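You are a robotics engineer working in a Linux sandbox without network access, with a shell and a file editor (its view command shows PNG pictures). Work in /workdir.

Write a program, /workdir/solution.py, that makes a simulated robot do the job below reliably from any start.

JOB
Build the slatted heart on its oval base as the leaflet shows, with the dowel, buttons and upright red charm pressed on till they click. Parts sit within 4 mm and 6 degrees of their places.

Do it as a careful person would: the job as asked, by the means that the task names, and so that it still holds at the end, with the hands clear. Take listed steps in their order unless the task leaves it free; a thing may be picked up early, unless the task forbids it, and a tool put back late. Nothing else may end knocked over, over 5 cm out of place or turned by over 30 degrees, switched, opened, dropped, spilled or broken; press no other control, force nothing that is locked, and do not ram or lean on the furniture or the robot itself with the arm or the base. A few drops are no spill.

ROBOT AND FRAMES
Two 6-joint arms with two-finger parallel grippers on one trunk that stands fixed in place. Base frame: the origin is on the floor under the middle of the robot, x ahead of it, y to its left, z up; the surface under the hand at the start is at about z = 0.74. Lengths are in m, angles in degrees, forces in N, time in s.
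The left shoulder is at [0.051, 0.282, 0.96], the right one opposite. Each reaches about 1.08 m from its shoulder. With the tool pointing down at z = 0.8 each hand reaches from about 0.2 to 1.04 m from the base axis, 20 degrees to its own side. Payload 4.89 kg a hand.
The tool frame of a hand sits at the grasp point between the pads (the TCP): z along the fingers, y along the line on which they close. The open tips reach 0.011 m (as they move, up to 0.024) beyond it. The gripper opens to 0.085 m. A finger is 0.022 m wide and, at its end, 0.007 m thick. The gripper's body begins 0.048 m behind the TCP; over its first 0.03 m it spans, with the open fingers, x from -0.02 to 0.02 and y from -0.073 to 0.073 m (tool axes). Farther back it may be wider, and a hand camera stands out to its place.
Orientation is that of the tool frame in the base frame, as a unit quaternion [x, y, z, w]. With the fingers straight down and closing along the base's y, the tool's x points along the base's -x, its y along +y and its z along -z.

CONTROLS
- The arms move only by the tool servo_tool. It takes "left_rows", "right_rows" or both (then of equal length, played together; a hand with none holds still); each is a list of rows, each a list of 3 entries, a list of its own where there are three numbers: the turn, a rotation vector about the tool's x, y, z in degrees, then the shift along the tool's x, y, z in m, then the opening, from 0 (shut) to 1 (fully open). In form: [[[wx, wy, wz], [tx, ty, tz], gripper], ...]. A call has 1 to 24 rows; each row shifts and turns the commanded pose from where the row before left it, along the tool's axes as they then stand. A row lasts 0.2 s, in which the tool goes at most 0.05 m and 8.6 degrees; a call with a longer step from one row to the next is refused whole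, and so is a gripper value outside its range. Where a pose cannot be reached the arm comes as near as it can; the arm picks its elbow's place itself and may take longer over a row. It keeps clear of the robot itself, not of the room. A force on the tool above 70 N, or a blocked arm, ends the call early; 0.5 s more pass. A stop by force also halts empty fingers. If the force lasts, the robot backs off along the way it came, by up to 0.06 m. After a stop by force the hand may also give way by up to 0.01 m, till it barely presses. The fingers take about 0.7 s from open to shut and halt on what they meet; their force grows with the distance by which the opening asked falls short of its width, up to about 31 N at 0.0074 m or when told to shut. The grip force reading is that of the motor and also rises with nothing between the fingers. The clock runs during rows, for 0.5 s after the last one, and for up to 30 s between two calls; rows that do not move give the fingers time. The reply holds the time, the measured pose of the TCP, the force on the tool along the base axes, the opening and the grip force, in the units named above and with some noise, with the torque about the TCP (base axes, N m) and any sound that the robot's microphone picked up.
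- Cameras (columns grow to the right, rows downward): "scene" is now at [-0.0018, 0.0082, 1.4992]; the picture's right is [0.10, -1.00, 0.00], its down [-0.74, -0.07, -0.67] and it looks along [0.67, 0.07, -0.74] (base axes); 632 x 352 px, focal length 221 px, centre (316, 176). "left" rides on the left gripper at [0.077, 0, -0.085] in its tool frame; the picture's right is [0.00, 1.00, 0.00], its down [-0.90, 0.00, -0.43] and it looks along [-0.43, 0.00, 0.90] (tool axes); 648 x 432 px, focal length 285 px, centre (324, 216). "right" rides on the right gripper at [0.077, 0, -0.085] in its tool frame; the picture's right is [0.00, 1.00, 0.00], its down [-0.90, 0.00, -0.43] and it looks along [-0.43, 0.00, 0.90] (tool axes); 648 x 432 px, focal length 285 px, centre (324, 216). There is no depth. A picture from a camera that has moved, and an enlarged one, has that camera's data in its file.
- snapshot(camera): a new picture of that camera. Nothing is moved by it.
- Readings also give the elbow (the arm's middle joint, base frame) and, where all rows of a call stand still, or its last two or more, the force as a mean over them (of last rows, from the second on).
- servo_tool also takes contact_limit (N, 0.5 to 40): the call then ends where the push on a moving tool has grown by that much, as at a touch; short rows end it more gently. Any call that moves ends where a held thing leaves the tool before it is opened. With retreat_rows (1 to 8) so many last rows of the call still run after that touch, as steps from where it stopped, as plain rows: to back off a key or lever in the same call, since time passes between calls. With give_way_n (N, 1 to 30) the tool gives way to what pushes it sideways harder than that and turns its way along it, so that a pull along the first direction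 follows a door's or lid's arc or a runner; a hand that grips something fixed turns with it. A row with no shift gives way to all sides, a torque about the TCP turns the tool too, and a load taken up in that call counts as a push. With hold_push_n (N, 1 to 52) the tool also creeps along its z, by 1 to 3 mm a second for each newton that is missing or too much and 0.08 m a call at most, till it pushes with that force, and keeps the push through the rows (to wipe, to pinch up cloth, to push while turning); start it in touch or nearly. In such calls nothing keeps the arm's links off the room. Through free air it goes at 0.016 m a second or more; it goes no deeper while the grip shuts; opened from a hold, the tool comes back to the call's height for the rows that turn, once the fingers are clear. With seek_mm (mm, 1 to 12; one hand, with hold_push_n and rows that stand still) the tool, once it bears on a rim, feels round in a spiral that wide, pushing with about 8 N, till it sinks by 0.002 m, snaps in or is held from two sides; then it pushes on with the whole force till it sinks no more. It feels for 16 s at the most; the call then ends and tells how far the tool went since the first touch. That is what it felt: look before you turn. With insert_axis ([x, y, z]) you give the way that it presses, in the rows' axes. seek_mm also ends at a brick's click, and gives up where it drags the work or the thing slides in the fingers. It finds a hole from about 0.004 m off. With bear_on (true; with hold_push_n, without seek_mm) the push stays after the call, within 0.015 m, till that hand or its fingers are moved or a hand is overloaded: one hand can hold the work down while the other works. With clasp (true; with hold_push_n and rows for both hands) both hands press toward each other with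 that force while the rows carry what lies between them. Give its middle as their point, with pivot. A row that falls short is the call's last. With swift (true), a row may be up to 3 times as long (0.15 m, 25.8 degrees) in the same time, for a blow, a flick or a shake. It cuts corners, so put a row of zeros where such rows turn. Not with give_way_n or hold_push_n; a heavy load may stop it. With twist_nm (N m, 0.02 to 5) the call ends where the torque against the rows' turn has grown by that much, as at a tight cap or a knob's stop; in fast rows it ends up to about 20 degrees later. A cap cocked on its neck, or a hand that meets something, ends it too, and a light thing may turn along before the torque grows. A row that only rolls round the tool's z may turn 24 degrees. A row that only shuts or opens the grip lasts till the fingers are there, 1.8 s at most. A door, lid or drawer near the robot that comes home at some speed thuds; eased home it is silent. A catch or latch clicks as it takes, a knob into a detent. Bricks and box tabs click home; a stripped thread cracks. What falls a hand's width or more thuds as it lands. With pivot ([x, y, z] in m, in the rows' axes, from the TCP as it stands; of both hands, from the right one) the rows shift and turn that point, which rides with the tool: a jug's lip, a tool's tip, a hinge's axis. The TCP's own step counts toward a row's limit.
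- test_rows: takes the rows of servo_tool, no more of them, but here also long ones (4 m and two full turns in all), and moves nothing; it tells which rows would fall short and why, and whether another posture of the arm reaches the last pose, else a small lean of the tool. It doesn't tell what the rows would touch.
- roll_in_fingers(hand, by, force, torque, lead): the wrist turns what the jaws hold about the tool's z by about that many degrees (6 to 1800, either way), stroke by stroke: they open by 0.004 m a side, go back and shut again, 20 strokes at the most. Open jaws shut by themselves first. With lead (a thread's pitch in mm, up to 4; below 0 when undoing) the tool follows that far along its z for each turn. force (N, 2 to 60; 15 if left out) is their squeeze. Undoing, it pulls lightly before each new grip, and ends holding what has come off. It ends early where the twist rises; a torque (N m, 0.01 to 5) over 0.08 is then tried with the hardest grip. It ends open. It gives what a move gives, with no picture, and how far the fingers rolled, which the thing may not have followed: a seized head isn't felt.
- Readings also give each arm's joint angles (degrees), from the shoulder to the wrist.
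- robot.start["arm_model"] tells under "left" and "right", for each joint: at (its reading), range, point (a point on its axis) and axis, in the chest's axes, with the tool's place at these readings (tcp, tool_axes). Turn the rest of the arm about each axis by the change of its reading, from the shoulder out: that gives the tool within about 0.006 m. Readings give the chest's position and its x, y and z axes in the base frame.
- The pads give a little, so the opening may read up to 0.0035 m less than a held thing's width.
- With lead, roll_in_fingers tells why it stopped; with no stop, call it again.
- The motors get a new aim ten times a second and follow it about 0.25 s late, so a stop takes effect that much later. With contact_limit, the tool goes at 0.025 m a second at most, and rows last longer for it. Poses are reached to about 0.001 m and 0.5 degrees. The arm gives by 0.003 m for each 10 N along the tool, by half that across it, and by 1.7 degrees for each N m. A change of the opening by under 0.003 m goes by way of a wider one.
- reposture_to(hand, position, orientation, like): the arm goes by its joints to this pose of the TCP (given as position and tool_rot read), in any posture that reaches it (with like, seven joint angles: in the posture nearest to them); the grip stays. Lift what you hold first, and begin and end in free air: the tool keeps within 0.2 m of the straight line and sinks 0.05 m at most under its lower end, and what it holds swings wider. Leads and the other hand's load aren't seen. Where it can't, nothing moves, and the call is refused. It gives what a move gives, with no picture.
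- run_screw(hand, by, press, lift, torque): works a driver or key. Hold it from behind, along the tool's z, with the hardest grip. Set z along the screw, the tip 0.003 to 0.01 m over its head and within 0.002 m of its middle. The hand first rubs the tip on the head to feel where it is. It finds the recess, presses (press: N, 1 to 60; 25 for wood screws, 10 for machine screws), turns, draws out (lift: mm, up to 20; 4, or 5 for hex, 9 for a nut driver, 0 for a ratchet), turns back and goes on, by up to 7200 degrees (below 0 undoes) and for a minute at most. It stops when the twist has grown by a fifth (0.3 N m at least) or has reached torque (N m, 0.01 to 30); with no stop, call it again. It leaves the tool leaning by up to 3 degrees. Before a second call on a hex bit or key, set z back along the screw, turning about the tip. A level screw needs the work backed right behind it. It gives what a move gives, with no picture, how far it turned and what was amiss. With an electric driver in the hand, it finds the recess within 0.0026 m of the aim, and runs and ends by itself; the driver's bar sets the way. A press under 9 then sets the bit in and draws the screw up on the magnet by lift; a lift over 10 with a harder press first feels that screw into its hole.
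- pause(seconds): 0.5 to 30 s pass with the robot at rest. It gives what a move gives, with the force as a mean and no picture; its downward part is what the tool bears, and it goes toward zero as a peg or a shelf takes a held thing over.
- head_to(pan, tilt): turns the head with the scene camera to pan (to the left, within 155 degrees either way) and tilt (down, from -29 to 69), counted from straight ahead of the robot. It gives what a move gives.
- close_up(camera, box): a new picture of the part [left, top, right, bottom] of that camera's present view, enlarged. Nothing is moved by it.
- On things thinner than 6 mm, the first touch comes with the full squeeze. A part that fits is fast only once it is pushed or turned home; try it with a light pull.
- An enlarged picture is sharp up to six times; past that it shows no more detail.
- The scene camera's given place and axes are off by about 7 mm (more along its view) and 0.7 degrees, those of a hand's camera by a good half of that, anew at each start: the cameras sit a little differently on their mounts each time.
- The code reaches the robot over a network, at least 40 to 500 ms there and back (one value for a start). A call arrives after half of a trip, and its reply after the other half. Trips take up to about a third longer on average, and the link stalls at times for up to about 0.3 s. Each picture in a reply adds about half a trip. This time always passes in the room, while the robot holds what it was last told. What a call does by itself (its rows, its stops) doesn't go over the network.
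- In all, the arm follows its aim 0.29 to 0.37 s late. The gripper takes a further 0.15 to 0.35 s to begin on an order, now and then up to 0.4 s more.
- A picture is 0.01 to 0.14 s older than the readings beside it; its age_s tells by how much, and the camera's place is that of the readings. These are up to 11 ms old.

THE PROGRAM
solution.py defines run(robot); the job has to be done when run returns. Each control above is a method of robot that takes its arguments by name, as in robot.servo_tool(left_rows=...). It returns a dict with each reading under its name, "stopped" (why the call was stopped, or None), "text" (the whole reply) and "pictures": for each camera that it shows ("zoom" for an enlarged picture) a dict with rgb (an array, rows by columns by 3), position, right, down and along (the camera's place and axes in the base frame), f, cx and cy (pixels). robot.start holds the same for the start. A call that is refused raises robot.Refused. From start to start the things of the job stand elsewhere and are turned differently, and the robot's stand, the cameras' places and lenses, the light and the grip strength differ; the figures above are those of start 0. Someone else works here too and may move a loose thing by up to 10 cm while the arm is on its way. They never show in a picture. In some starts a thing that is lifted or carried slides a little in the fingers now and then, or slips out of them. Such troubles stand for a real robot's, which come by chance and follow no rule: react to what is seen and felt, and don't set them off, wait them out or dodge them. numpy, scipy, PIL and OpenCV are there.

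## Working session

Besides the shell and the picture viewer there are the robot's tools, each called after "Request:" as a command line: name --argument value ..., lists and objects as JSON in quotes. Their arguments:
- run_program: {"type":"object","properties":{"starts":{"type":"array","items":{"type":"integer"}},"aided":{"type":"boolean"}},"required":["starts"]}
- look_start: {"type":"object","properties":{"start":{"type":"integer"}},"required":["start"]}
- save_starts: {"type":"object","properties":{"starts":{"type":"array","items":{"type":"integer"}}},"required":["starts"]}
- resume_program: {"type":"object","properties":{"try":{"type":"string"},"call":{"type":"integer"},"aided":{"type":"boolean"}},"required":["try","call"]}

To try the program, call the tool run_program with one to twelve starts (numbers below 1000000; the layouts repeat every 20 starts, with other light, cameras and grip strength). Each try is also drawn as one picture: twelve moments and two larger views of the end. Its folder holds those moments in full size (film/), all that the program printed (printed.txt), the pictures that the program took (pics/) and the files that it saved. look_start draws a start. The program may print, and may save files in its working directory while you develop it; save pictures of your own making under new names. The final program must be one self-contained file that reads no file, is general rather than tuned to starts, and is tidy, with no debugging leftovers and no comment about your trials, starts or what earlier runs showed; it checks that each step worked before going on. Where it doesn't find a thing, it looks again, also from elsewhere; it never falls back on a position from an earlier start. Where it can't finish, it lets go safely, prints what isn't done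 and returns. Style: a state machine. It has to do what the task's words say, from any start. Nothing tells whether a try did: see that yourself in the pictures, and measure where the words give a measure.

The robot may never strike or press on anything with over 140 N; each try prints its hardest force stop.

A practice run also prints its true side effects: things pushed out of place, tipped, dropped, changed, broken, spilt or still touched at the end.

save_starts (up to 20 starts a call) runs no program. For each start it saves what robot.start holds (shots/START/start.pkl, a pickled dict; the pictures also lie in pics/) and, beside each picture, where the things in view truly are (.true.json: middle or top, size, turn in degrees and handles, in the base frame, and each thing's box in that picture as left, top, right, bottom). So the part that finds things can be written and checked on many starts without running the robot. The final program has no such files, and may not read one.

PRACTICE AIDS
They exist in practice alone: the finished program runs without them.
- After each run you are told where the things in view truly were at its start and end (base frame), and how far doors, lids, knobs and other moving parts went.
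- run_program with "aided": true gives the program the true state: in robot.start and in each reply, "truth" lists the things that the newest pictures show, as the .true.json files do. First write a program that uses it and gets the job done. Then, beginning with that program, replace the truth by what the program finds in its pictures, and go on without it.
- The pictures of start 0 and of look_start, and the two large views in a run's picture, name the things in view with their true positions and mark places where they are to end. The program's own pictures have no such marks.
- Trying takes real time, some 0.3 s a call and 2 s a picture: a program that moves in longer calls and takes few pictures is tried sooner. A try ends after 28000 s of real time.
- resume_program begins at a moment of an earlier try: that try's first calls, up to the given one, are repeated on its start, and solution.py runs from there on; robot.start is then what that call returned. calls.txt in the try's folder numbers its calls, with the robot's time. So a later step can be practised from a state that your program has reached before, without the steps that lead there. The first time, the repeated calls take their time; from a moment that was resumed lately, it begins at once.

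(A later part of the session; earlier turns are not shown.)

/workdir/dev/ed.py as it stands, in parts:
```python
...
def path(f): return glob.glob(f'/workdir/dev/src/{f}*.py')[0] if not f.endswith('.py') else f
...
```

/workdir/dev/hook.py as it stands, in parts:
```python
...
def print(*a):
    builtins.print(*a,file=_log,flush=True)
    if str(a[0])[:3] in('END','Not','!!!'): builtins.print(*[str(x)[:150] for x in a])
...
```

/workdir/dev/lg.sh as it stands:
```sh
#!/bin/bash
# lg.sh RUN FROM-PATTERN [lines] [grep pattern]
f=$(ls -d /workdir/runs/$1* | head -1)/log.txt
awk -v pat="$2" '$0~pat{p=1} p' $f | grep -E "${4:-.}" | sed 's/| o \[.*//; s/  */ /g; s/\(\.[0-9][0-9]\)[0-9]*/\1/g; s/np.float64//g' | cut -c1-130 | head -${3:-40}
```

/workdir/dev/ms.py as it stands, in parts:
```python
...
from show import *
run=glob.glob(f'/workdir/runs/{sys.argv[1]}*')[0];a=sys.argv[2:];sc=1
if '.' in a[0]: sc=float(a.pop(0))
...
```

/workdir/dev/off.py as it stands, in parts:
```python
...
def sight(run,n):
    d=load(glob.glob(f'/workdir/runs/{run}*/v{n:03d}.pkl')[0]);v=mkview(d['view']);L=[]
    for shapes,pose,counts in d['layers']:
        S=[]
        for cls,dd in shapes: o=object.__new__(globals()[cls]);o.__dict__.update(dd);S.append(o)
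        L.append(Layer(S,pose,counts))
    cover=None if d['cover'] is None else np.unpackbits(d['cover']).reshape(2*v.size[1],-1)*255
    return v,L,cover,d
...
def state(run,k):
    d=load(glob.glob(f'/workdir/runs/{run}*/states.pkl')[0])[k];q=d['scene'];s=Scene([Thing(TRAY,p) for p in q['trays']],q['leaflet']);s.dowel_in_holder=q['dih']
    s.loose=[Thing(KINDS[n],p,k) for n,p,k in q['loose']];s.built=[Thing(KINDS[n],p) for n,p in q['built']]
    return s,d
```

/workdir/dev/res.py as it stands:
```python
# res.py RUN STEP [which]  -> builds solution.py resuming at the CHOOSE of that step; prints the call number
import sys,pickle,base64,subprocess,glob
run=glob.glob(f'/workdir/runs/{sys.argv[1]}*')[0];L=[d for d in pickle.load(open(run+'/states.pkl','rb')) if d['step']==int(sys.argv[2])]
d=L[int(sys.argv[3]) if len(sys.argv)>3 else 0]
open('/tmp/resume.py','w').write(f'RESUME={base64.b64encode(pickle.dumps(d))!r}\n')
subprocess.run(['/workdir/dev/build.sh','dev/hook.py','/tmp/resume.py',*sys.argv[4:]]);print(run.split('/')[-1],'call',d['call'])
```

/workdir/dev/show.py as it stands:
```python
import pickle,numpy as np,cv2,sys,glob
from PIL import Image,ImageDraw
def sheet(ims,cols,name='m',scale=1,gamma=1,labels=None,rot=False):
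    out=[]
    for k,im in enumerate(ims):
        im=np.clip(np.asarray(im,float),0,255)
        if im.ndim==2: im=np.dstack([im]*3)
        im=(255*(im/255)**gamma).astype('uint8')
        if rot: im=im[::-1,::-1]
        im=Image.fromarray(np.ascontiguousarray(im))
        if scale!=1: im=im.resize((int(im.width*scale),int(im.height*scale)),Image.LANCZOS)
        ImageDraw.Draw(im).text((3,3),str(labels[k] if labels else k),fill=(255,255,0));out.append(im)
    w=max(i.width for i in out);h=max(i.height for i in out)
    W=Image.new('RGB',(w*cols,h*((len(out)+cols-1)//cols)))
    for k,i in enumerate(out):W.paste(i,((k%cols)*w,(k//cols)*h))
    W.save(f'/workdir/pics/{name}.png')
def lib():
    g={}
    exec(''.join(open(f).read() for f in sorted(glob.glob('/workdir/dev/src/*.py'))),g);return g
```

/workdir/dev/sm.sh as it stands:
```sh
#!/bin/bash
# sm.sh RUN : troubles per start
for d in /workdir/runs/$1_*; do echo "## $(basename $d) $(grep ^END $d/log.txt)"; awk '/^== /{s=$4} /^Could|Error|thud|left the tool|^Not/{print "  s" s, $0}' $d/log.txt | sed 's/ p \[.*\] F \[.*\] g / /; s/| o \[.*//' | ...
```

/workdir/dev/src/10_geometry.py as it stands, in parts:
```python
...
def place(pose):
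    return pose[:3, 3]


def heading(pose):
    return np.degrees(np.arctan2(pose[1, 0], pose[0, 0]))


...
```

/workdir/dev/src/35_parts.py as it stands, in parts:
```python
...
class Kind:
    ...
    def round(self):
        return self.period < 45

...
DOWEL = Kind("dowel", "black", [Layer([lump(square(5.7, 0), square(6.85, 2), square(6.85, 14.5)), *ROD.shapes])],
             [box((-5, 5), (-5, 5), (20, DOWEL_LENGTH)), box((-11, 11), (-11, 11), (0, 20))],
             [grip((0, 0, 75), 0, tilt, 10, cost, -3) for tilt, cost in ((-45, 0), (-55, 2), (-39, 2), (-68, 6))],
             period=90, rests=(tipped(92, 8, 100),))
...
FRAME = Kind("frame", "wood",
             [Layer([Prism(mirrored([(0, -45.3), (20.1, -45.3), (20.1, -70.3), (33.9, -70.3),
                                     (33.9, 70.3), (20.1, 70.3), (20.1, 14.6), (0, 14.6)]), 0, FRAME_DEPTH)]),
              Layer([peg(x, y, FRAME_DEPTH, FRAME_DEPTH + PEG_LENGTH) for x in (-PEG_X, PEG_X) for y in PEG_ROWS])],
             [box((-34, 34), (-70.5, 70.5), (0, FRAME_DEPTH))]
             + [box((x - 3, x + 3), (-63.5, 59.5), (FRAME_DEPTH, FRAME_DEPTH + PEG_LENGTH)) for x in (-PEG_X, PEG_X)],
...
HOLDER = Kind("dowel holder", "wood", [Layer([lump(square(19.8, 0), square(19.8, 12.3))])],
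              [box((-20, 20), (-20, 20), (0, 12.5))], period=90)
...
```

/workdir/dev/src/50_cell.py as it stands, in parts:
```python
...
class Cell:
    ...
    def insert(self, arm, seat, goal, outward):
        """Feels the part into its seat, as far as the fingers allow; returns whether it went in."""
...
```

Request:
run_program --starts '[0,1,2,3,4,5,7,8,10,11,12,13]'

```text
start 0: the program ran to its end; ended at 1120 s after 555 calls; force stops 0; side effects: none; picture: runs/042_start0/film.png
truly, at the start (base frame, m): oval base middle [0.709, 0.045, 0.749], turned 173.0 degrees; large bead middle [0.658, -0.363, 0.757], turned -70.0 degrees; large bead middle [0.863, -0.278, 0.752], turned 15.0 degrees; large bead middle [0.517, -0.05, 0.752], turned 122.0 degrees; batten frame middle [0.715, -0.169, 0.761], turned 73.0 degrees; white slat middle [0.766, 0.333, 0.756], turned -95.0 degrees; blue slat middle [0.631, 0.345, 0.756], turned -95.0 degrees; purple slat middle [0.692, 0.339, 0.76], turned -95.0 degrees; black slat middle [0.561, 0.351, 0.756], turned -95.0 degrees; square dowel middle [0.8, -0.34, 0.844], turned -90.0 degrees; wooden button middle [0.864, -0.043, 0.747], turned 93.0 degrees; wooden button middle [0.56, -0.322, 0.752], turned -54.0 degrees; wooden button middle [0.733, -0.398, 0.747], turned -170.0 degrees; wooden button middle [0.948, -0.344, 0.747], turned -29.0 degrees; wooden button middle [0.826, -0.219, 0.752], turned -159.0 degrees; wooden button middle [0.589, -0.014, 0.747], turned -173.0 degrees
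truly, at the end (base frame, m): oval base middle [0.604, 0.091, 0.749], turned 91.0 degrees; large bead middle [0.603, 0.091, 0.8], turned 111.0 degrees; large bead middle [0.603, 0.091, 0.823], turned 105.0 degrees; large bead middle [0.604, 0.09, 0.777], turned 137.0 degrees; batten frame middle [0.596, 0.091, 0.953], turned -90.0 degrees; white slat middle [0.591, 0.091, 0.873], turned -89.0 degrees; blue slat middle [0.592, 0.091, 0.926], turned -90.0 degrees; purple slat middle [0.587, 0.091, 0.965], turned -90.0 degrees; black slat middle [0.59, 0.092, 1.016], turned -90.0 degrees; square dowel middle [0.604, 0.091, 0.844], turned -90.0 degrees; wooden button middle [0.864, -0.043, 0.747], turned 93.0 degrees; wooden button middle [0.582, 0.118, 0.926], turned -90.0 degrees; wooden button middle [0.948, -0.344, 0.747], turned -29.0 degrees; wooden button middle [0.826, -0.219, 0.752], turned -158.0 degrees; wooden button middle [0.58, 0.064, 1.009], turned 87.0 degrees; wooden button middle [0.581, 0.064, 0.965], turned 89.0 degrees
Not done: button, button, button, charm
END step 14 calls 555 t 1120.3

start 1: the program ran to its end; ended at 239 s after 108 calls; force stops 0; side effects: none; picture: runs/042_start1/film.png
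truly, at the start (base frame, m): oval base middle [0.539, -0.024, 0.749], turned 157.0 degrees; large bead middle [0.396, -0.379, 0.757], turned 121.0 degrees; large bead middle [0.71, -0.335, 0.752], turned 114.0 degrees; large bead middle [0.568, -0.332, 0.757], turned 120.0 degrees; batten frame middle [0.322, -0.074, 0.756], turned -91.0 degrees; white slat middle [0.509, 0.293, 0.756], turned -91.0 degrees; blue slat middle [0.374, 0.295, 0.756], turned -91.0 degrees; purple slat middle [0.434, 0.294, 0.76], turned -91.0 degrees; black slat middle [0.303, 0.297, 0.756], turned -91.0 degrees; square dowel middle [0.55, -0.39, 0.844], turned -90.0 degrees; wooden button middle [0.413, -0.242, 0.752], turned 144.0 degrees; wooden button middle [0.572, -0.172, 0.752], turned -135.0 degrees; wooden button middle [0.431, -0.466, 0.747], turned 135.0 degrees; wooden button middle [0.444, -0.378, 0.752], turned 28.0 degrees; wooden button middle [0.399, -0.302, 0.752], turned 10.0 degrees; wooden button middle [0.647, -0.302, 0.747], turned 68.0 degrees
truly, at the end (base frame, m): oval base middle [0.539, -0.024, 0.749], turned 157.0 degrees; large bead middle [0.396, -0.379, 0.757], turned 121.0 degrees; large bead middle [0.71, -0.335, 0.752], turned 114.0 degrees; large bead middle [0.568, -0.332, 0.757], turned 120.0 degrees; batten frame middle [0.322, -0.074, 0.756], turned -91.0 degrees; white slat middle [0.509, 0.293, 0.756], turned -91.0 degrees; blue slat middle [0.374, 0.295, 0.756], turned -91.0 degrees; purple slat middle [0.434, 0.294, 0.76], turned -91.0 degrees; black slat middle [0.303, 0.297, 0.756], turned -91.0 degrees; square dowel middle [0.551, -0.409, 0.844], turned -90.0 degrees; wooden button middle [0.413, -0.242, 0.752], turned 144.0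 degrees; wooden button middle [0.572, -0.172, 0.752], turned -135.0 degrees; wooden button middle [0.431, -0.466, 0.747], turned 135.0 degrees; wooden button middle [0.444, -0.378, 0.752], turned 28.0 degrees; wooden button middle [0.399, -0.302, 0.752], turned 10.0 degrees; wooden button middle [0.647, -0.302, 0.747], turned 68.0 degrees
Not done: dowel, bead, bead, bead, frame, white slat, blue slat, purple slat, black slat, button, button, button, button, button, button, button, button, charm
END step 0 calls 108 t 239.1

start 2: the program ran to its end; ended at 1380 s after 717 calls; force stops 0; side effects: none; picture: runs/042_start2/film.png
truly, at the start (base frame, m): oval base middle [0.35, 0.04, 0.749], turned -114.0 degrees; large bead middle [0.529, -0.273, 0.757], turned -139.0 degrees; large bead middle [0.245, -0.251, 0.752], turned -105.0 degrees; large bead middle [0.441, -0.198, 0.757], turned -83.0 degrees; batten frame middle [0.568, 0.017, 0.756], turned 1.0 degrees; white slat middle [0.513, 0.317, 0.756], turned -93.0 degrees; blue slat middle [0.378, 0.322, 0.756], turned -93.0 degrees; purple slat middle [0.438, 0.32, 0.76], turned -93.0 degrees; black slat middle [0.308, 0.326, 0.756], turned -93.0 degrees; square dowel middle [0.55, -0.39, 0.844], turned -90.0 degrees; wooden button middle [0.55, -0.421, 0.752], turned 138.0 degrees; wooden button middle [0.64, -0.383, 0.747], turned -10.0 degrees; wooden button middle [0.539, -0.111, 0.747], turned -94.0 degrees; red heart charm middle [0.546, -0.213, 0.751], turned 33.0 degrees; slat tray middle [0.413, 0.321, 0.748], turned -93.0 degrees; heart leaflet middle [0.778, 0.053, 0.873], turned -102.0 degrees
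truly, at the end (base frame, m): oval base middle [0.551, 0.053, 0.749], turned -90.0 degrees; large bead middle [0.551, 0.052, 0.8], turned -128.0 degrees; large bead middle [0.551, 0.053, 0.823], turned -149.0 degrees; large bead middle [0.552, 0.052, 0.777], turned -85.0 degrees; batten frame middle [0.543, 0.052, 0.953], turned -91.0 degrees; white slat middle [0.54, 0.052, 0.873], turned -91.0 degrees; blue slat middle [0.539, 0.052, 0.926], turned -90.0 degrees; purple slat middle [0.534, 0.053, 0.965], turned -91.0 degrees; black slat middle [0.537, 0.053, 1.016], turned -91.0 degrees; square dowel middle [0.551, 0.053, 0.844], turned 179.0 degrees; wooden button middle [0.549, -0.421, 0.752], turned 138.0 degrees; wooden button middle [0.528, 0.08, 0.965], turned -90.0 degrees; wooden button middle [0.528, 0.026, 0.965], turned 82.0 degrees; wooden button middle [0.527, 0.026, 1.009], turned 88.0 degrees; wooden button middle [0.529, 0.025, 0.926], turned 90.0 degrees; wooden button middle [0.53, 0.079, 0.892], turned 91.0 degrees
Not done: button, charm
END step 16 calls 717 t 1380.4

start 3: the program ran to its end; ended at 1427 s after 648 calls; force stops 0; side effects: none; picture: runs/042_start3/film.png
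truly, at the start (base frame, m): oval base middle [0.811, 0.024, 0.749], turned 171.0 degrees; large bead middle [1.027, -0.421, 0.752], turned -35.0 degrees; large bead middle [0.594, -0.315, 0.752], turned 67.0 degrees; large bead middle [0.729, -0.227, 0.757], turned -54.0 degrees; batten frame middle [0.84, -0.17, 0.761], turned -90.0 degrees; white slat middle [0.88, 0.362, 0.756], turned -98.0 degrees; blue slat middle [0.746, 0.38, 0.756], turned -98.0 degrees; purple slat middle [0.778, 0.161, 0.747], turned 8.0 degrees; black slat middle [0.676, 0.389, 0.756], turned -98.0 degrees; square dowel middle [0.9, -0.34, 0.844], turned -90.0 degrees; wooden button middle [0.691, -0.286, 0.752], turned 127.0 degrees; wooden button middle [0.825, -0.333, 0.752], turned -23.0 degrees; wooden button middle [0.683, 0.055, 0.747], turned -21.0 degrees; wooden button middle [0.865, -0.262, 0.752], turned -155.0 degrees; wooden button middle [0.656, -0.333, 0.752], turned 137.0 degrees; wooden button middle [0.778, -0.357, 0.752], turned 77.0 degrees
truly, at the end (base frame, m): oval base middle [0.621, 0.088, 0.749], turned 82.0 degrees; large bead middle [0.621, 0.087, 0.823], turned 46.0 degrees; large bead middle [0.621, 0.088, 0.777], turned 124.0 degrees; large bead middle [0.621, 0.087, 0.8], turned -44.0 degrees; batten frame middle [0.614, 0.088, 0.953], turned -98.0 degrees; white slat middle [0.61, 0.089, 0.873], turned -97.0 degrees; blue slat middle [0.609, 0.09, 0.926], turned -98.0 degrees; purple slat middle [0.604, 0.089, 0.965], turned -98.0 degrees; black slat middle [0.607, 0.09, 1.016], turned -98.0 degrees; square dowel middle [0.621, 0.088, 0.844], turned -98.0 degrees; wooden button middle [0.602, 0.117, 0.965], turned 82.0 degrees; wooden button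 middle [0.825, -0.333, 0.752], turned -23.0 degrees; wooden button middle [0.646, -0.026, 0.747], turned 54.0 degrees; wooden button middle [0.865, -0.262, 0.752], turned -155.0 degrees; wooden button middle [0.594, 0.064, 1.009], turned 81.0 degrees; wooden button middle [0.603, 0.117, 0.926], turned -103.0 degrees
Not done: the bead of step 2 does not sit as it should.
Not done: the frame of step 5 does not sit as it should.
Not done: button, button, button, charm
END step 14 calls 648 t 1426.9

start 4: the program ran to its end; ended at 108 s after 69 calls; force stops 9, the hardest at 88 N; side effects: none; picture: runs/042_start4/film.png
truly, at the start (base frame, m): oval base middle [0.846, 0.048, 0.749], turned -87.0 degrees; large bead middle [0.911, -0.081, 0.752], turned -31.0 degrees; large bead middle [0.702, -0.43, 0.752], turned 64.0 degrees; large bead middle [1.056, -0.256, 0.752], turned -119.0 degrees; batten frame middle [0.679, -0.02, 0.756], turned -104.0 degrees; white slat middle [0.886, 0.347, 0.756], turned -103.0 degrees; blue slat middle [0.754, 0.377, 0.756], turned -103.0 degrees; purple slat middle [0.813, 0.363, 0.76], turned -103.0 degrees; black slat middle [0.685, 0.392, 0.756], turned -103.0 degrees; square dowel middle [0.9, -0.34, 0.844], turned -90.0 degrees; wooden button middle [0.956, -0.013, 0.747], turned 111.0 degrees; wooden button middle [0.734, -0.327, 0.752], turned 178.0 degrees; wooden button middle [0.603, -0.244, 0.747], turned -117.0 degrees; wooden button middle [0.644, -0.36, 0.752], turned 66.0 degrees; wooden button middle [0.691, 0.096, 0.747], turned 23.0 degrees; wooden button middle [0.763, -0.12, 0.752], turned 177.0 degrees
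truly, at the end (base frame, m): oval base middle [0.846, 0.048, 0.749], turned -87.0 degrees; large bead middle [0.911, -0.081, 0.752], turned -31.0 degrees; large bead middle [0.702, -0.43, 0.752], turned 64.0 degrees; batten frame middle [0.679, -0.02, 0.756], turned -104.0 degrees; white slat middle [0.886, 0.347, 0.756], turned -103.0 degrees; blue slat middle [0.754, 0.377, 0.756], turned -103.0 degrees; purple slat middle [0.813, 0.363, 0.76], turned -103.0 degrees; black slat middle [0.685, 0.392, 0.756], turned -103.0 degrees; square dowel middle [0.808, -0.357, 0.76], turned -78.0 degrees; wooden button middle [0.956, -0.013, 0.747], turned 111.0 degrees; wooden button middle [0.742, -0.329, 0.752], turned 178.0 degrees; wooden button middle [0.603, -0.244, 0.747], turned -117.0 degrees; wooden button middle [0.652, -0.362, 0.752], turned 67.0 degrees; wooden button middle [0.691, 0.096, 0.747], turned 23.0 degrees; wooden button middle [0.769, -0.121, 0.752], turned 177.0 degrees; wooden button middle [0.854, -0.398, 0.747], turned -166.0 degrees
Not done: dowel, bead, bead, bead, frame, white slat, blue slat, purple slat, black slat, button, button, button, button, button, button, button, button, charm
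END step 0 calls 69 t 108.2

start 5: the program ran to its end; ended at 1847 s after 947 calls; force stops 0; side effects: none; picture: runs/042_start5/film.png
truly, at the start (base frame, m): oval base middle [0.643, -0.123, 0.749], turned -103.0 degrees; large bead middle [0.733, -0.269, 0.752], turned -20.0 degrees; large bead middle [0.405, -0.474, 0.757], turned 145.0 degrees; large bead middle [0.508, -0.14, 0.752], turned 124.0 degrees; batten frame middle [0.577, -0.367, 0.761], turned 103.0 degrees; white slat middle [0.641, 0.188, 0.756], turned -90.0 degrees; blue slat middle [0.346, 0.164, 0.743], turned 90.0 degrees; purple slat middle [0.51, 0.025, 0.747], turned 1.0 degrees; black slat middle [0.436, 0.188, 0.756], turned -90.0 degrees; square dowel middle [0.65, -0.49, 0.844], turned -90.0 degrees; wooden button middle [0.391, -0.422, 0.752], turned 103.0 degrees; wooden button middle [0.401, -0.345, 0.752], turned 46.0 degrees; wooden button middle [0.84, -0.434, 0.747], turned 162.0 degrees; wooden button middle [0.423, -0.228, 0.747], turned -46.0 degrees; wooden button middle [0.393, -0.021, 0.747], turned -163.0 degrees; wooden button middle [0.381, -0.077, 0.747], turned -39.0 degrees
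truly, at the end (base frame, m): oval base middle [0.554, -0.133, 0.749], turned -90.0 degrees; large bead middle [0.554, -0.133, 0.823], turned -12.0 degrees; large bead middle [0.553, -0.133, 0.777], turned 102.0 degrees; large bead middle [0.553, -0.133, 0.8], turned 82.0 degrees; batten frame middle [0.546, -0.133, 0.953], turned -90.0 degrees; white slat middle [0.543, -0.133, 0.873], turned -90.0 degrees; blue slat middle [0.542, -0.133, 0.926], turned -90.0 degrees; purple slat middle [0.537, -0.133, 0.965], turned -90.0 degrees; black slat middle [0.539, -0.133, 1.016], turned -90.0 degrees; square dowel middle [0.554, -0.133, 0.844], turned 90.0 degrees; wooden button middle [0.533, -0.105, 0.892], turned -91.0 degrees; wooden button middle [0.532, -0.105, 0.926], turned -87.0 degrees; wooden button middle [0.532, -0.159, 0.926], turned 90.0 degrees; wooden button middle [0.531, -0.159, 0.965], turned 91.0 degrees; wooden button middle [0.53, -0.106, 1.009], turned -90.0 degrees; wooden button middle [0.531, -0.105, 0.965], turned 93.0 degrees
END step 18 calls 947 t 1846.5

start 7: the program ran to its end; ended at 2185 s after 1079 calls; force stops 0; side effects: none; picture: runs/042_start7/film.png
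truly, at the start (base frame, m): oval base middle [0.797, 0.008, 0.749], turned -176.0 degrees; large bead middle [0.674, -0.273, 0.757], turned -79.0 degrees; large bead middle [0.822, -0.4, 0.752], turned -173.0 degrees; large bead middle [0.55, 0.013, 0.752], turned -62.0 degrees; batten frame middle [0.712, -0.157, 0.761], turned 83.0 degrees; white slat middle [0.799, 0.335, 0.756], turned -94.0 degrees; blue slat middle [0.664, 0.345, 0.756], turned -94.0 degrees; purple slat middle [0.725, 0.34, 0.76], turned -94.0 degrees; black slat middle [0.594, 0.35, 0.756], turned -94.0 degrees; square dowel middle [0.8, -0.34, 0.844], turned -90.0 degrees; wooden button middle [0.598, 0.061, 0.747], turned -158.0 degrees; wooden button middle [0.701, -0.485, 0.747], turned -125.0 degrees; wooden button middle [0.718, -0.4, 0.747], turned 162.0 degrees; wooden button middle [0.662, 0.037, 0.747], turned 153.0 degrees; wooden button middle [0.664, -0.008, 0.747], turned 0.0 degrees; wooden button middle [0.649, -0.231, 0.752], turned 27.0 degrees
truly, at the end (base frame, m): oval base middle [0.608, 0.094, 0.749], turned -89.0 degrees; large bead middle [0.608, 0.095, 0.8], turned -62.0 degrees; large bead middle [0.608, 0.094, 0.823], turned 8.0 degrees; large bead middle [0.608, 0.094, 0.777], turned -37.0 degrees; batten frame middle [0.6, 0.093, 0.953], turned -90.0 degrees; white slat middle [0.597, 0.093, 0.873], turned -90.0 degrees; blue slat middle [0.596, 0.093, 0.926], turned -90.0 degrees; purple slat middle [0.591, 0.093, 0.965], turned -90.0 degrees; black slat middle [0.594, 0.093, 1.016], turned -90.0 degrees; square dowel middle [0.608, 0.094, 0.844], turned 90.0 degrees; wooden button middle [0.586, 0.121, 0.926], turned -85.0 degrees; wooden button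 middle [0.585, 0.066, 0.965], turned -89.0 degrees; wooden button middle [0.587, 0.121, 0.893], turned 91.0 degrees; wooden button middle [0.586, 0.067, 0.926], turned -91.0 degrees; wooden button middle [0.496, -0.138, 0.747], turned 110.0 degrees; red heart charm middle [0.628, -0.336, 0.751], turned -113.0 degrees
Not done: button, charm
END step 16 calls 1079 t 2185.2

start 8: the program ran to its end; ended at 1172 s after 604 calls; force stops 0; side effects: none; picture: runs/042_start8/film.png
truly, at the start (base frame, m): oval base middle [0.602, 0.046, 0.749], turned -89.0 degrees; large bead middle [0.797, -0.206, 0.752], turned -33.0 degrees; large bead middle [0.618, -0.458, 0.752], turned 4.0 degrees; large bead middle [0.553, -0.323, 0.757], turned -117.0 degrees; batten frame middle [0.615, -0.212, 0.761], turned 82.0 degrees; white slat middle [0.625, 0.351, 0.756], turned -95.0 degrees; blue slat middle [0.434, 0.074, 0.743], turned -144.0 degrees; purple slat middle [0.517, 0.331, 0.76], turned 97.0 degrees; black slat middle [0.42, 0.367, 0.756], turned -95.0 degrees; square dowel middle [0.65, -0.34, 0.844], turned -90.0 degrees; wooden button middle [0.517, -0.245, 0.752], turned 82.0 degrees; wooden button middle [0.568, -0.442, 0.747], turned -57.0 degrees; wooden button middle [0.675, -0.291, 0.752], turned 108.0 degrees; wooden button middle [0.589, -0.074, 0.747], turned 65.0 degrees; wooden button middle [0.629, -0.096, 0.747], turned -36.0 degrees; red heart charm middle [0.47, -0.189, 0.751], turned 61.0 degrees
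truly, at the end (base frame, m): oval base middle [0.555, 0.105, 0.749], turned -90.0 degrees; large bead middle [0.555, 0.105, 0.823], turned 10.0 degrees; large bead middle [0.556, 0.105, 0.777], turned -139.0 degrees; large bead middle [0.556, 0.105, 0.8], turned -147.0 degrees; batten frame middle [0.548, 0.105, 0.953], turned -90.0 degrees; white slat middle [0.544, 0.105, 0.873], turned -91.0 degrees; blue slat middle [0.543, 0.106, 0.926], turned -90.0 degrees; purple slat middle [0.538, 0.105, 0.965], turned -90.0 degrees; black slat middle [0.541, 0.106, 1.016], turned -90.0 degrees; square dowel middle [0.555, 0.105, 0.844], turned 90.0 degrees; wooden button middle [0.531, 0.078, 1.009], turned 89.0 degrees; wooden button middle [0.533, 0.132, 0.965], turned -91.0 degrees; wooden button middle [0.534, 0.132, 0.892], turned -91.0 degrees; wooden button middle [0.533, 0.078, 0.926], turned 89.0 degrees; wooden button middle [0.532, 0.078, 0.965], turned 91.0 degrees; wooden button middle [0.534, 0.132, 0.926], turned 90.0 degrees
Not done: the frame of step 5 does not sit as it should.
Not done: button, charm
END step 16 calls 604 t 1172.3

start 10: the program ran to its end; ended at 445 s after 199 calls; force stops 0; side effects: none; picture: runs/042_start10/film.png
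truly, at the start (base frame, m): oval base middle [0.528, 0.156, 0.749], turned -72.0 degrees; large bead middle [0.62, 0.004, 0.752], turned -16.0 degrees; large bead middle [0.55, -0.206, 0.757], turned 167.0 degrees; large bead middle [0.391, 0.14, 0.752], turned 126.0 degrees; batten frame middle [0.277, 0.171, 0.756], turned 173.0 degrees; white slat middle [0.548, 0.422, 0.756], turned -91.0 degrees; blue slat middle [0.413, 0.424, 0.756], turned -91.0 degrees; purple slat middle [0.473, 0.423, 0.76], turned -91.0 degrees; black slat middle [0.342, 0.425, 0.756], turned -91.0 degrees; square dowel middle [0.55, -0.29, 0.844], turned -90.0 degrees; wooden button middle [0.46, -0.194, 0.752], turned -94.0 degrees; wooden button middle [0.427, -0.389, 0.747], turned 92.0 degrees; wooden button middle [0.462, -0.299, 0.752], turned 162.0 degrees; wooden button middle [0.416, -0.316, 0.752], turned -9.0 degrees; wooden button middle [0.243, -0.262, 0.747], turned -22.0 degrees; wooden button middle [0.289, -0.312, 0.752], turned -128.0 degrees
truly, at the end (base frame, m): oval base middle [0.528, 0.156, 0.749], turned -72.0 degrees; large bead middle [0.62, 0.004, 0.752], turned -16.0 degrees; large bead middle [0.55, -0.206, 0.757], turned 167.0 degrees; large bead middle [0.391, 0.14, 0.752], turned 126.0 degrees; batten frame middle [0.277, 0.171, 0.756], turned 173.0 degrees; white slat middle [0.548, 0.422, 0.756], turned -91.0 degrees; blue slat middle [0.413, 0.424, 0.756], turned -91.0 degrees; purple slat middle [0.473, 0.423, 0.76], turned -91.0 degrees; black slat middle [0.342, 0.425, 0.756], turned -91.0 degrees; square dowel middle [0.569, -0.309, 0.843], turned -90.0 degrees; wooden button middle [0.46, -0.194, 0.752], turned -94.0 degrees; wooden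 button middle [0.427, -0.389, 0.747], turned 92.0 degrees; wooden button middle [0.462, -0.299, 0.752], turned 162.0 degrees; wooden button middle [0.416, -0.316, 0.752], turned -9.0 degrees; wooden button middle [0.243, -0.262, 0.747], turned -22.0 degrees; wooden button middle [0.289, -0.312, 0.752], turned -127.0 degrees
Not done: dowel, bead, bead, bead, frame, white slat, blue slat, purple slat, black slat, button, button, button, button, button, button, button, button, charm
END step 0 calls 199 t 445.4

start 11: the program ran to its end; ended at 1139 s after 621 calls; force stops 0; side effects: none; picture: runs/042_start11/film.png
truly, at the start (base frame, m): oval base middle [0.685, 0.052, 0.749], turned 79.0 degrees; large bead middle [0.596, -0.105, 0.752], turned -65.0 degrees; large bead middle [0.743, -0.117, 0.752], turned -68.0 degrees; large bead middle [0.46, -0.24, 0.752], turned -29.0 degrees; batten frame middle [0.693, -0.234, 0.761], turned -90.0 degrees; white slat middle [0.733, 0.324, 0.756], turned -94.0 degrees; blue slat middle [0.598, 0.333, 0.756], turned -94.0 degrees; purple slat middle [0.658, 0.329, 0.76], turned -94.0 degrees; black slat middle [0.528, 0.338, 0.756], turned -94.0 degrees; square dowel middle [0.753, -0.405, 0.844], turned -90.0 degrees; wooden button middle [0.567, 0.126, 0.747], turned -31.0 degrees; wooden button middle [0.509, -0.037, 0.747], turned -49.0 degrees; wooden button middle [0.835, -0.312, 0.747], turned -92.0 degrees; wooden button middle [0.738, -0.141, 0.747], turned 46.0 degrees; wooden button middle [0.486, -0.086, 0.747], turned 124.0 degrees; wooden button middle [0.45, -0.321, 0.747], turned 2.0 degrees
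truly, at the end (base frame, m): oval base middle [0.588, 0.077, 0.749], turned 89.0 degrees; large bead middle [0.587, 0.077, 0.777], turned -34.0 degrees; large bead middle [0.588, 0.076, 0.8], turned -85.0 degrees; large bead middle [0.588, 0.076, 0.823], turned -123.0 degrees; batten frame middle [0.58, 0.077, 0.953], turned -90.0 degrees; white slat middle [0.577, 0.077, 0.873], turned -90.0 degrees; blue slat middle [0.575, 0.078, 0.926], turned -90.0 degrees; purple slat middle [0.571, 0.078, 0.965], turned -90.0 degrees; black slat middle [0.573, 0.077, 1.016], turned -90.0 degrees; square dowel middle [0.588, 0.077, 0.844], turned 0.0 degrees; wooden button middle [0.566, 0.104, 0.926], turned 90.0 degrees; wooden button middle [0.565, 0.05, 0.965], turned -84.0 degrees; wooden button middle [0.567, 0.104, 0.892], turned 91.0 degrees; wooden button middle [0.566, 0.05, 0.892], turned 84.0 degrees; wooden button middle [0.565, 0.104, 0.965], turned -90.0 degrees; wooden button middle [0.564, 0.105, 1.009], turned 94.0 degrees
END step 18 calls 621 t 1138.5

start 12: the program ran to its end; ended at 1423 s after 703 calls; force stops 0; side effects: none; picture: runs/042_start12/film.png
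truly, at the start (base frame, m): oval base middle [0.512, -0.131, 0.749], turned -104.0 degrees; large bead middle [0.349, -0.292, 0.757], turned -54.0 degrees; large bead middle [0.345, -0.474, 0.757], turned -89.0 degrees; large bead middle [0.632, -0.257, 0.752], turned -163.0 degrees; batten frame middle [0.477, -0.337, 0.761], turned -136.0 degrees; white slat middle [0.53, 0.139, 0.756], turned -90.0 degrees; blue slat middle [0.395, 0.14, 0.756], turned -90.0 degrees; purple slat middle [0.456, 0.14, 0.76], turned -90.0 degrees; black slat middle [0.325, 0.14, 0.756], turned -90.0 degrees; square dowel middle [0.55, -0.49, 0.844], turned -90.0 degrees; wooden button middle [0.385, -0.076, 0.747], turned 155.0 degrees; wooden button middle [0.439, -0.617, 0.747], turned 97.0 degrees; wooden button middle [0.606, -0.379, 0.747], turned -145.0 degrees; wooden button middle [0.605, -0.507, 0.747], turned -111.0 degrees; heart leaflet middle [0.769, -0.009, 0.873], turned -89.0 degrees; button tray middle [0.435, -0.395, 0.748], turned -90.0 degrees
truly, at the end (base frame, m): oval base middle [0.559, -0.118, 0.749], turned -90.0 degrees; large bead middle [0.559, -0.118, 0.8], turned -40.0 degrees; large bead middle [0.559, -0.119, 0.777], turned 126.0 degrees; large bead middle [0.559, -0.118, 0.823], turned -163.0 degrees; batten frame middle [0.551, -0.119, 0.953], turned -90.0 degrees; white slat middle [0.548, -0.119, 0.873], turned -90.0 degrees; blue slat middle [0.547, -0.119, 0.926], turned -90.0 degrees; purple slat middle [0.542, -0.119, 0.965], turned -90.0 degrees; black slat middle [0.545, -0.119, 1.016], turned -90.0 degrees; square dowel middle [0.559, -0.118, 0.844], turned 90.0 degrees; wooden button middle [0.535, -0.092, 1.009], turned -88.0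 degrees; wooden button middle [0.538, -0.145, 0.892], turned 107.0 degrees; wooden button middle [0.535, -0.146, 1.009], turned 88.0 degrees; wooden button middle [0.536, -0.092, 0.965], turned 85.0 degrees; wooden button middle [0.537, -0.092, 0.926], turned 89.0 degrees; wooden button middle [0.537, -0.146, 0.926], turned 91.0 degrees
END step 18 calls 703 t 1422.8

start 13: the program ran to its end; ended at 328 s after 190 calls; force stops 0; side effects: none; picture: runs/042_start13/film.png
truly, at the start (base frame, m): oval base middle [0.518, 0.002, 0.749], turned -95.0 degrees; large bead middle [0.555, -0.318, 0.757], turned -19.0 degrees; large bead middle [0.503, -0.525, 0.752], turned 141.0 degrees; large bead middle [0.357, -0.037, 0.752], turned -127.0 degrees; batten frame middle [0.49, -0.22, 0.761], turned -90.0 degrees; white slat middle [0.519, 0.324, 0.756], turned -91.0 degrees; blue slat middle [0.331, 0.09, 0.743], turned -146.0 degrees; purple slat middle [0.445, 0.326, 0.76], turned -91.0 degrees; black slat middle [0.314, 0.329, 0.756], turned -91.0 degrees; square dowel middle [0.55, -0.39, 0.844], turned -90.0 degrees; wooden button middle [0.57, -0.117, 0.747], turned 17.0 degrees; wooden button middle [0.241, -0.262, 0.747], turned -172.0 degrees; wooden button middle [0.407, -0.03, 0.747], turned 21.0 degrees; wooden button middle [0.431, -0.143, 0.747], turned 34.0 degrees; wooden button middle [0.267, -0.003, 0.747], turned 51.0 degrees; red heart charm middle [0.246, -0.208, 0.746], turned -76.0 degrees
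truly, at the end (base frame, m): oval base middle [0.518, 0.002, 0.749], turned -95.0 degrees; large bead middle [0.555, -0.318, 0.757], turned -20.0 degrees; large bead middle [0.503, -0.525, 0.752], turned 141.0 degrees; large bead middle [0.357, -0.037, 0.752], turned -127.0 degrees; batten frame middle [0.49, -0.22, 0.761], turned -90.0 degrees; white slat middle [0.519, 0.324, 0.756], turned -91.0 degrees; blue slat middle [0.331, 0.09, 0.743], turned -146.0 degrees; purple slat middle [0.445, 0.326, 0.76], turned -91.0 degrees; black slat middle [0.314, 0.329, 0.756], turned -91.0 degrees; square dowel middle [0.569, -0.409, 0.843], turned -90.0 degrees; wooden button middle [0.57, -0.117, 0.747], turned 17.0 degrees; wooden button middle [0.241, -0.262, 0.747], turned -172.0 degrees; wooden button middle [0.354, -0.142, 0.747], turned 164.0 degrees; wooden button middle [0.407, -0.03, 0.747], turned 21.0 degrees; wooden button middle [0.25, -0.35, 0.747], turned 110.0 degrees; wooden button middle [0.431, -0.143, 0.747], turned 34.0 degrees
Not done: dowel, bead, bead, bead, frame, white slat, blue slat, purple slat, black slat, button, button, button, button, button, button, button, button, charm
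END step 0 calls 190 t 327.5
```

```bash
cd /workdir; dev/sm.sh 042 14
```

```text
## 042_start0 END step 14 calls 555 t 1120.3
      1   s1 Could not pick the next part up: the bead is not where it was.
      1   s1 Could not put the part in its place: the base with its dowel is not where it was.
      1   s8    #358 t692.2 l n17 0.0427  STOP row 8 (  the held thing left the tool; the commanded pose is now the 
      1   s8 Could not put the part in its place: the black slat is not where it was.
     13   s14 Could not pick the next part up: the right arm finds no free way.
      1   s14 Not done: button, button, button, charm
## 042_start1 END step 0 calls 108 t 239.1
     13   s0 Could not pick the next part up: the dowel is not where it was.
      1   s0 Not done: dowel, bead, bead, bead, frame, white slat, blue slat, purple slat, black slat, button, button, button, button, button, butto
## 042_start10 END step 0 calls 199 t 445.4
     13   s0 Could not pick the next part up: the dowel is not where it was.
      1   s0 Not done: dowel, bead, bead, bead, frame, white slat, blue slat, purple slat, black slat, button, button, button, button, button, butto
## 042_start11 END step 18 calls 621 t 1138.5
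## 042_start12 END step 18 calls 703 t 1422.8
      1   s1 Could not pick the next part up: the bead is not where it was.
      1   s4 Could not put the part in its place: the frame cannot be mounted as it is held.
      1   s15 Could not pick the next part up: the button is not where it was.
## 042_start13 END step 0 calls 190 t 327.5
     13   s0 Could not pick the next part up: the dowel is not where it was.
      1   s0 Not done: dowel, bead, bead, bead, frame, white slat, blue slat, purple slat, black slat, button, button, button, button, button, butto
## 042_start2 END step 16 calls 717 t 1380.4
      7   s16 Could not lay a part so that it can be gripped for mounting: the button is not where it was.
      1   s16 Not done: button, charm
## 042_start3 END step 14 calls 648 t 1426.9
      1   s1 Could not make room and set the stand where both arms can work on it: the button is not where it was.
      1   s1 Could not make room and set the stand where both arms can work on it: the button cannot be gripped like that where it lies.
      1   s1 Not done: the bead of step 2 does not sit as it should.
      1   s2 Could not put the part in its place: the base with its dowel is not where it was.
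      1   s2 Could not see that the part sits: the bead has fallen off.
      1   s4 Not done: the frame of step 5 does not sit as it should.
     13   s14 Could not pick the next part up: the right arm finds no free way.
      1   s14 Not done: button, button, button, charm
## 042_start4 END step 0 calls 69 t 108.2
      1   s0 Could not pick the next part up: stopped in row 2 (right hand): the force on the tool passed its limit at 86 N (the readings are from a
      1   s0 Could not pick the next part up: stopped in row 2 (right hand): the force on the tool passed its limit at 88 N (the readings are from a
      1   s0 Could not pick the next part up: stopped in row 2 (right hand): the force on the tool passed its limit at 86 N (the readings are from a
      1   s0 Could not pick the next part up: stopped in row 2 (right hand): the force on the tool passed its limit at 83 N (the readings are from a
      1   s0 Could not pick the next part up: stopped in row 2 (right hand): the force on the tool passed its limit at 81 N (the readings are from a
      1   s0 Could not pick the next part up: stopped in row 2 (right hand): the force on the tool passed its limit at 86 N (the readings are from a
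      1   s0 Could not pick the next part up: stopped in row 2 (right hand): the force on the tool passed its limit at 85 N (the readings are from a
      1   s0 Could not pick the next part up: stopped in row 2 (right hand): the force on the tool passed its limit at 79 N (the readings are from a
      1   s0 Could not pick the next part up: stopped in row 2 (right hand): the force on the tool passed its limit at 76 N (the readings are from a
      4   s0 Could not pick the next part up: the dowel is not where it was.
      1   s0 Not done: dowel, bead, bead, bead, frame, white slat, blue slat, purple slat, black slat, button, button, button, button, button, butto
## 042_start5 END step 18 calls 947 t 1846.5
      6   s6 Could not decide what comes next: the blue slat is not where it was.
      1   s16 Could not pick the next part up: the button is not where it was.
      1   s17 Could not pick the next part up: the charm is not where it was.
## 042_start7 END step 16 calls 1079 t 2185.2
     13   s16 Could not decide what comes next: the button is not where it was.
      1   s16 Not done: button, charm
## 042_start8 END step 16 calls 604 t 1172.3
      1   s4 Not done: the frame of step 5 does not sit as it should.
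      1   s16 Could not pick the next part up: the button cannot be gripped like that where it lies.
      6   s16 Could not lay a part so that it can be gripped for mounting: the button cannot be moved.
      1   s16 Not done: button, charm
```

```bash
cd /workdir; for s in 1 10 13 4; do echo "### $s"; dev/lg.sh 042_start$s/ '== choose' 16; done; python3 - <<'E'
exec(open('/workdir/dev/off.py').read())
for st in (1,10,13,4):
    s,d=state(f'042_start{st}/',0)
    print(st,[(t.kind.name[:8],place(t.pose).round().tolist(),round(heading(t.pose)),round(t.quality,2)) for t in s.loose if t.kind in(HOLDER,DOWEL,FRAME)])
E
```

```text
### 1
### 10
### 13
### 4awk: fatal: cannot open file `/workdir/runs/042_start1/calls.txt/log.txt' for reading: Not a directory
awk: fatal: cannot open file `/workdir/runs/042_start10/calls.txt/log.txt' for reading: Not a directory
awk: fatal: cannot open file `/workdir/runs/042_start13/calls.txt/log.txt' for reading: Not a directory
awk: fatal: cannot open file `/workdir/runs/042_start4/calls.txt/log.txt' for reading: Not a directory
Traceback (most recent call last):
  File "<stdin>", line 3, in <module>
  File "<string>", line 30, in state
IndexError: list index out of range
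```

```bash
cd /workdir; sed -i 's#f=$(ls -d /workdir/runs/$1\* | head -1)/log.txt#f=/workdir/runs/${1/_/_start}/log.txt#' dev/lg.sh; sed -i "s#glob.glob(f'/workdir/runs/{run}\*/v{n:03d}.pkl')\[0\]#f'{rdir(run)}/v{n:03d}.pkl'#; s#glob.glob(f'/workdir/runs/{run}\*/states.pkl')\[0\]#f'{rdir(run)}/states.pkl'#" dev/off.py; echo "def rdir(run): return '/workdir/runs/'+run.replace('_','_start')" >> dev/off.py; sed -i "s#run=glob.glob(f'/workdir/runs/{sys.argv\[1\]}\*')\[0\]#run='/workdir/runs/'+sys.argv[1].replace('_','_start')#" dev/res.py; cat dev/ms.py; for s in 1 10 13 4; do echo "### $s"; dev/lg.sh 042_$s '== choose' 14; done; python3 - <<'E'
exec(open('/workdir/dev/off.py').read())
for st in (1,10,13,4):
    s,d=state(f'042_{st}',0)
    print(st,[(t.kind.name[:8],place(t.pose).round().tolist(),round(heading(t.pose)),round(t.quality,2)) for t in s.loose if t.kind in(HOLDER,DOWEL,FRAME)])
E
```

```text
# ms.py RUN n1 n2 ... -> montage of fit overlays
import sys,glob;sys.path.insert(0,'/workdir/dev')
from show import *
run=glob.glob(f'/workdir/runs/{sys.argv[1]}*')[0];a=sys.argv[2:];sc=1
if '.' in a[0]: sc=float(a.pop(0))
fs=[glob.glob(f'{run}/f{int(n):03d}_*')[0] for n in a]
sheet([np.array(Image.open(f)) for f in fs],min(len(fs),2 if sc>.7 else 3 if sc>.5 else 4),scale=sc,labels=[f.split('/')[-1] for f in fs])
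### 1
== choose step 0 #32 t45.2 cpu7
== fetch step 0 #32 t45.2 cpu7
 fit1 #35 locate s0.69 d [-0.61 1.9 -0. 0. 0. -0.1 ] at [ 550.1 -389.3 745. ]
 #41 t66.7 r n5 p [ 550.9 -375.1 838.1] F [0.6, 0.2, 0.7] g 0.02 
 gap 0.0 -> 0.00
Could not pick the next part up: the dowel is not where it was.
== recover step 0 #44 t71.5 cpu8
== choose step 0 #46 t75.9 cpu9
== fetch step 0 #46 t75.9 cpu9
 fit2 #48 locate s0.71 d [ 0.09 -0.33 -0. 0. 0. -0.01] at [ 550.2 -389.6 745. ]
 #53 t89.5 r n5 p [ 551.4 -377.2 840. ] F [-1.0, 0.2, 0.0] g 0.02 
 gap 0.0 -> 0.0
Could not pick the next part up: the dowel is not where it was.
== recover step 0 #56 t94.3 cpu9
### 10
== choose step 0 #62 t103.6 cpu18
== fetch step 0 #62 t103.6 cpu18
 fit1 #65 locate s0.60 d [-1.04 0.95 0. -0. -0. 0.12] at [ 549.9 -289.7 745. ]
 #72 t121.5 r n5 p [ 550.7 -270.1 844.6] F [-0.3, -0.1, 1.1] g 0.02 STOP row 5 ( 
Could not pick the next part up: the dowel is not where it was.
== recover step 0 #74 t123.9 cpu18
== choose step 0 #77 t133.6 cpu19
== fetch step 0 #77 t133.6 cpu19
 fit2 #80 locate s0.57 d [-0.28 -0.41 0. 0. 0. 0.14] at [ 549.6 -290.1 745. ]
 #86 t150.7 r n5 p [ 535.7 -290.1 840.9] F [0.3, -0.9, 1.9] g 0.02 
 gap 0.0 -> 0.00
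Could not pick the next part up: the dowel is not where it was.
== recover step 0 #89 t155.0 cpu20
== choose step 0 #92 t163.4 cpu20
### 13
== choose step 0 #33 t41.9 cpu7
== fetch step 0 #33 t41.9 cpu7
 fit1 #36 locate s0.63 d [-0.75 1.72 0. 0. 0. -0.06] at [ 549.8 -389.2 745. ]
 #43 t63.4 r n5 p [ 550. -373.1 839.6] F [0.7, 0.0, -1.0] g 0.02 
 gap 0.0 -> 0.00
Could not pick the next part up: the dowel is not where it was.
== recover step 0 #46 t67.7 cpu8
== choose step 0 #48 t71.9 cpu9
== fetch step 0 #48 t71.9 cpu9
 fit2 #50 locate s0.58 d [-0.01 -0.18 0. 0. -0. 0.04] at [ 549.8 -389.3 745. ]
 #57 t86.9 r n5 p [ 550.5 -377.5 841. ] F [0.1, -0.6, -0.3] g 0.02 
 gap 0.0 -> 0.00
Could not pick the next part up: the dowel is not where it was.
== recover step 0 #60 t91.6 cpu10
### 4
== choose step 0 #36 t53.9 cpu8
== fetch step 0 #36 t53.9 cpu8
 #38 t58.3 r n2 p [ 835.8 -339. 901.9] F [-2.9, 0.1, 9.1] g 0.02 STOP row 2 ( the force on the tool passed its limit at 86 N (the 
Could not pick the next part up: stopped in row 2 (right hand): the force on the tool passed its limit at 86 N (the readings are f
== recover step 0 #38 t58.3 cpu8
== choose step 0 #38 t58.3 cpu8
== fetch step 0 #38 t58.3 cpu8
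 #40 t60.5 r n2 p [ 836.7 -338.8 901.9] F [-3.4, 0.3, 7.4] g 0.02 STOP row 2 ( the force on the tool passed its limit at 88 N (the
Could not pick the next part up: stopped in row 2 (right hand): the force on the tool passed its limit at 88 N (the readings are f
== recover step 0 #40 t60.5 cpu8
== choose step 0 #40 t60.5 cpu8
== fetch step 0 #40 t60.5 cpu8
 #42 t62.9 r n2 p [ 837.5 -339.2 901.9] F [-2.7, -0.3, 7.9] g 0.02 STOP row 2 ( the force on the tool passed its limit at 86 N (th
Could not pick the next part up: stopped in row 2 (right hand): the force on the tool passed its limit at 86 N (the readings are f
1 [('dowel ho', [551.0, -391.0, 745.0], 0, np.float32(0.76)), ('dowel', [551.0, -391.0, 745.0], 0, 1.0), ('frame', [323.0, -74.0, 740.0], -90, np.float32(0.94))]
10 [('dowel ho', [551.0, -291.0, 745.0], 0, np.float32(0.85)), ('dowel', [551.0, -291.0, 745.0], 0, 1.0), ('frame', [276.0, 173.0, 740.0], 174, np.float32(0.97))]
13 [('dowel ho', [551.0, -391.0, 745.0], 0, np.float32(0.72)), ('dowel', [551.0, -391.0, 745.0], 0, 1.0), ('frame', [490.0, -221.0, 745.0], -90, np.float32(0.9))]
4 [('dowel ho', [900.0, -341.0, 745.0], 0, np.float32(0.79)), ('dowel', [900.0, -341.0, 745.0], 0, 1.0), ('frame', [679.0, -21.0, 740.0], -102, np.float32(0.89))]
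```

```bash
cd /workdir; sed -i "s#run=glob.glob(f'/workdir/runs/{sys.argv\[1\]}\*')\[0\]#run='/workdir/runs/'+sys.argv[1].replace('_','_start')#" dev/ms.py; python3 - <<'E'
import sys;sys.path.insert(0,'/workdir/dev')
from show import *
fs=['runs/042_start1/f001_locate.jpg','runs/042_start1/f002_locate.jpg','runs/042_start13/f001_locate.jpg','runs/042_start11/f001_locate.jpg']
sheet([np.array(Image.open(f)) for f in fs],2,scale=.8,labels=fs)
E
sed -n 28,46p runs/042_start1/calls.txt | cut -c1-260; dev/lg.sh 042_11 '== choose' 8
```

```text
28 39.2 s servo_tool
29 42.1 s servo_tool
30 42.4 s snapshot
31 45.2 s servo_tool
32 45.5 s snapshot
33 52.8 s servo_tool
34 57.2 s servo_tool
35 57.4 s close_up
36 59.0 s servo_tool
37 61.0 s servo_tool
38 62.2 s servo_tool
39 63.5 s servo_tool
40 64.8 s servo_tool
41 66.7 s servo_tool
42 68.2 s servo_tool
43 69.9 s servo_tool
44 71.5 s servo_tool
45 75.9 s servo_tool
46 76.2 s snapshot
== choose step 0 #32 t40.2 cpu8
== fetch step 0 #32 t40.2 cpu8
 fit1 #35 locate s0.83 d [ 0.61 -0.33 0. 0. -0. 6.01] at [ 752.9 -404.4 745. ]
 #39 t58.9 r n5 p [ 738.7 -404.2 838.9] F [-0.3, -0.4, 0.1] g 0.02 
 gap 0.0 -> 0.01
== mount step 0 #42 t63.0 cpu9
 fit2 #44 measure_hold s1.00 d [-0. -0.07 -0.16 0.03 -0. -0. ] at [683.2 52.3 880.2]
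 fit3 #45 measure_host s0.69 d [ 0.47 -2.78 -0. -0.01 0.3 1.58] at [685.6 52.3 740. ]
```

View /workdir/pics/m.png

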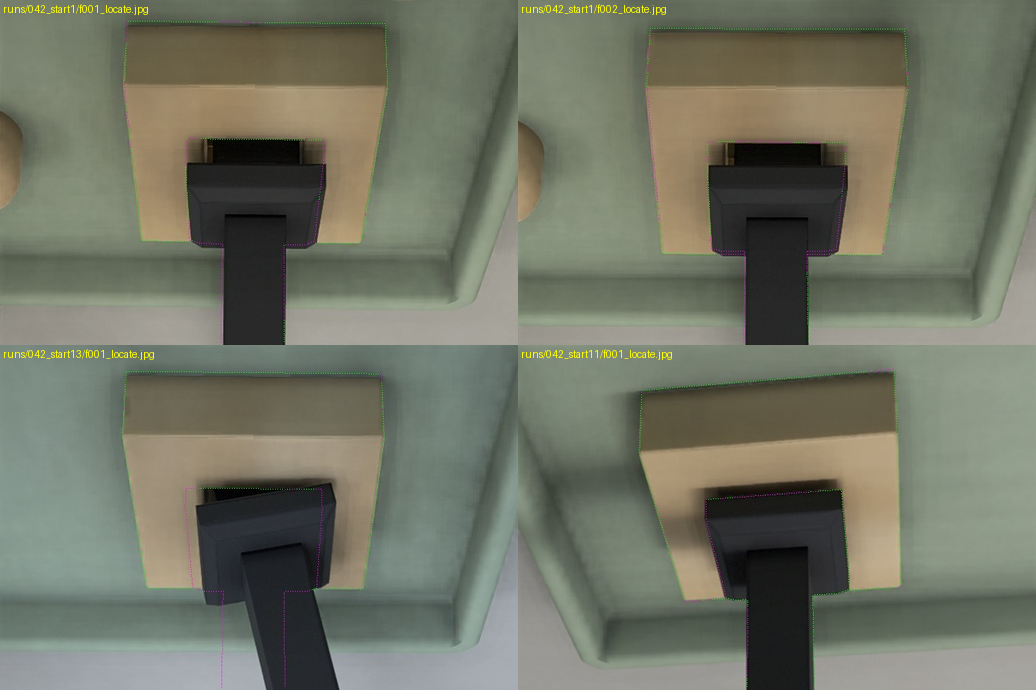

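```bash
cd /workdir; ls runs/042_start1/pics | head -30; python3 - <<'E'
import sys;sys.path.insert(0,'/workdir/dev')
from show import *
fs=sorted(glob.glob('runs/042_start1/pics/*right.png'))[:6]
sheet([np.array(Image.open(f)) for f in fs],3,scale=.6,labels=[f[-16:] for f in fs])
E
```

```text
000_left.json
000_left.png
000_right.json
000_right.png
000_scene.json
000_scene.png
009_zoom.json
009_zoom.png
012_zoom.json
012_zoom.png
016_zoom.json
016_zoom.png
023_zoom.json
023_zoom.png
026_zoom.json
026_zoom.png
030_zoom.json
030_zoom.png
031_right.json
031_right.png
033_right.json
033_right.png
037_left.json
037_left.png
040_left.json
040_left.png
044_zoom.json
044_zoom.png
059_right.json
059_right.png
```

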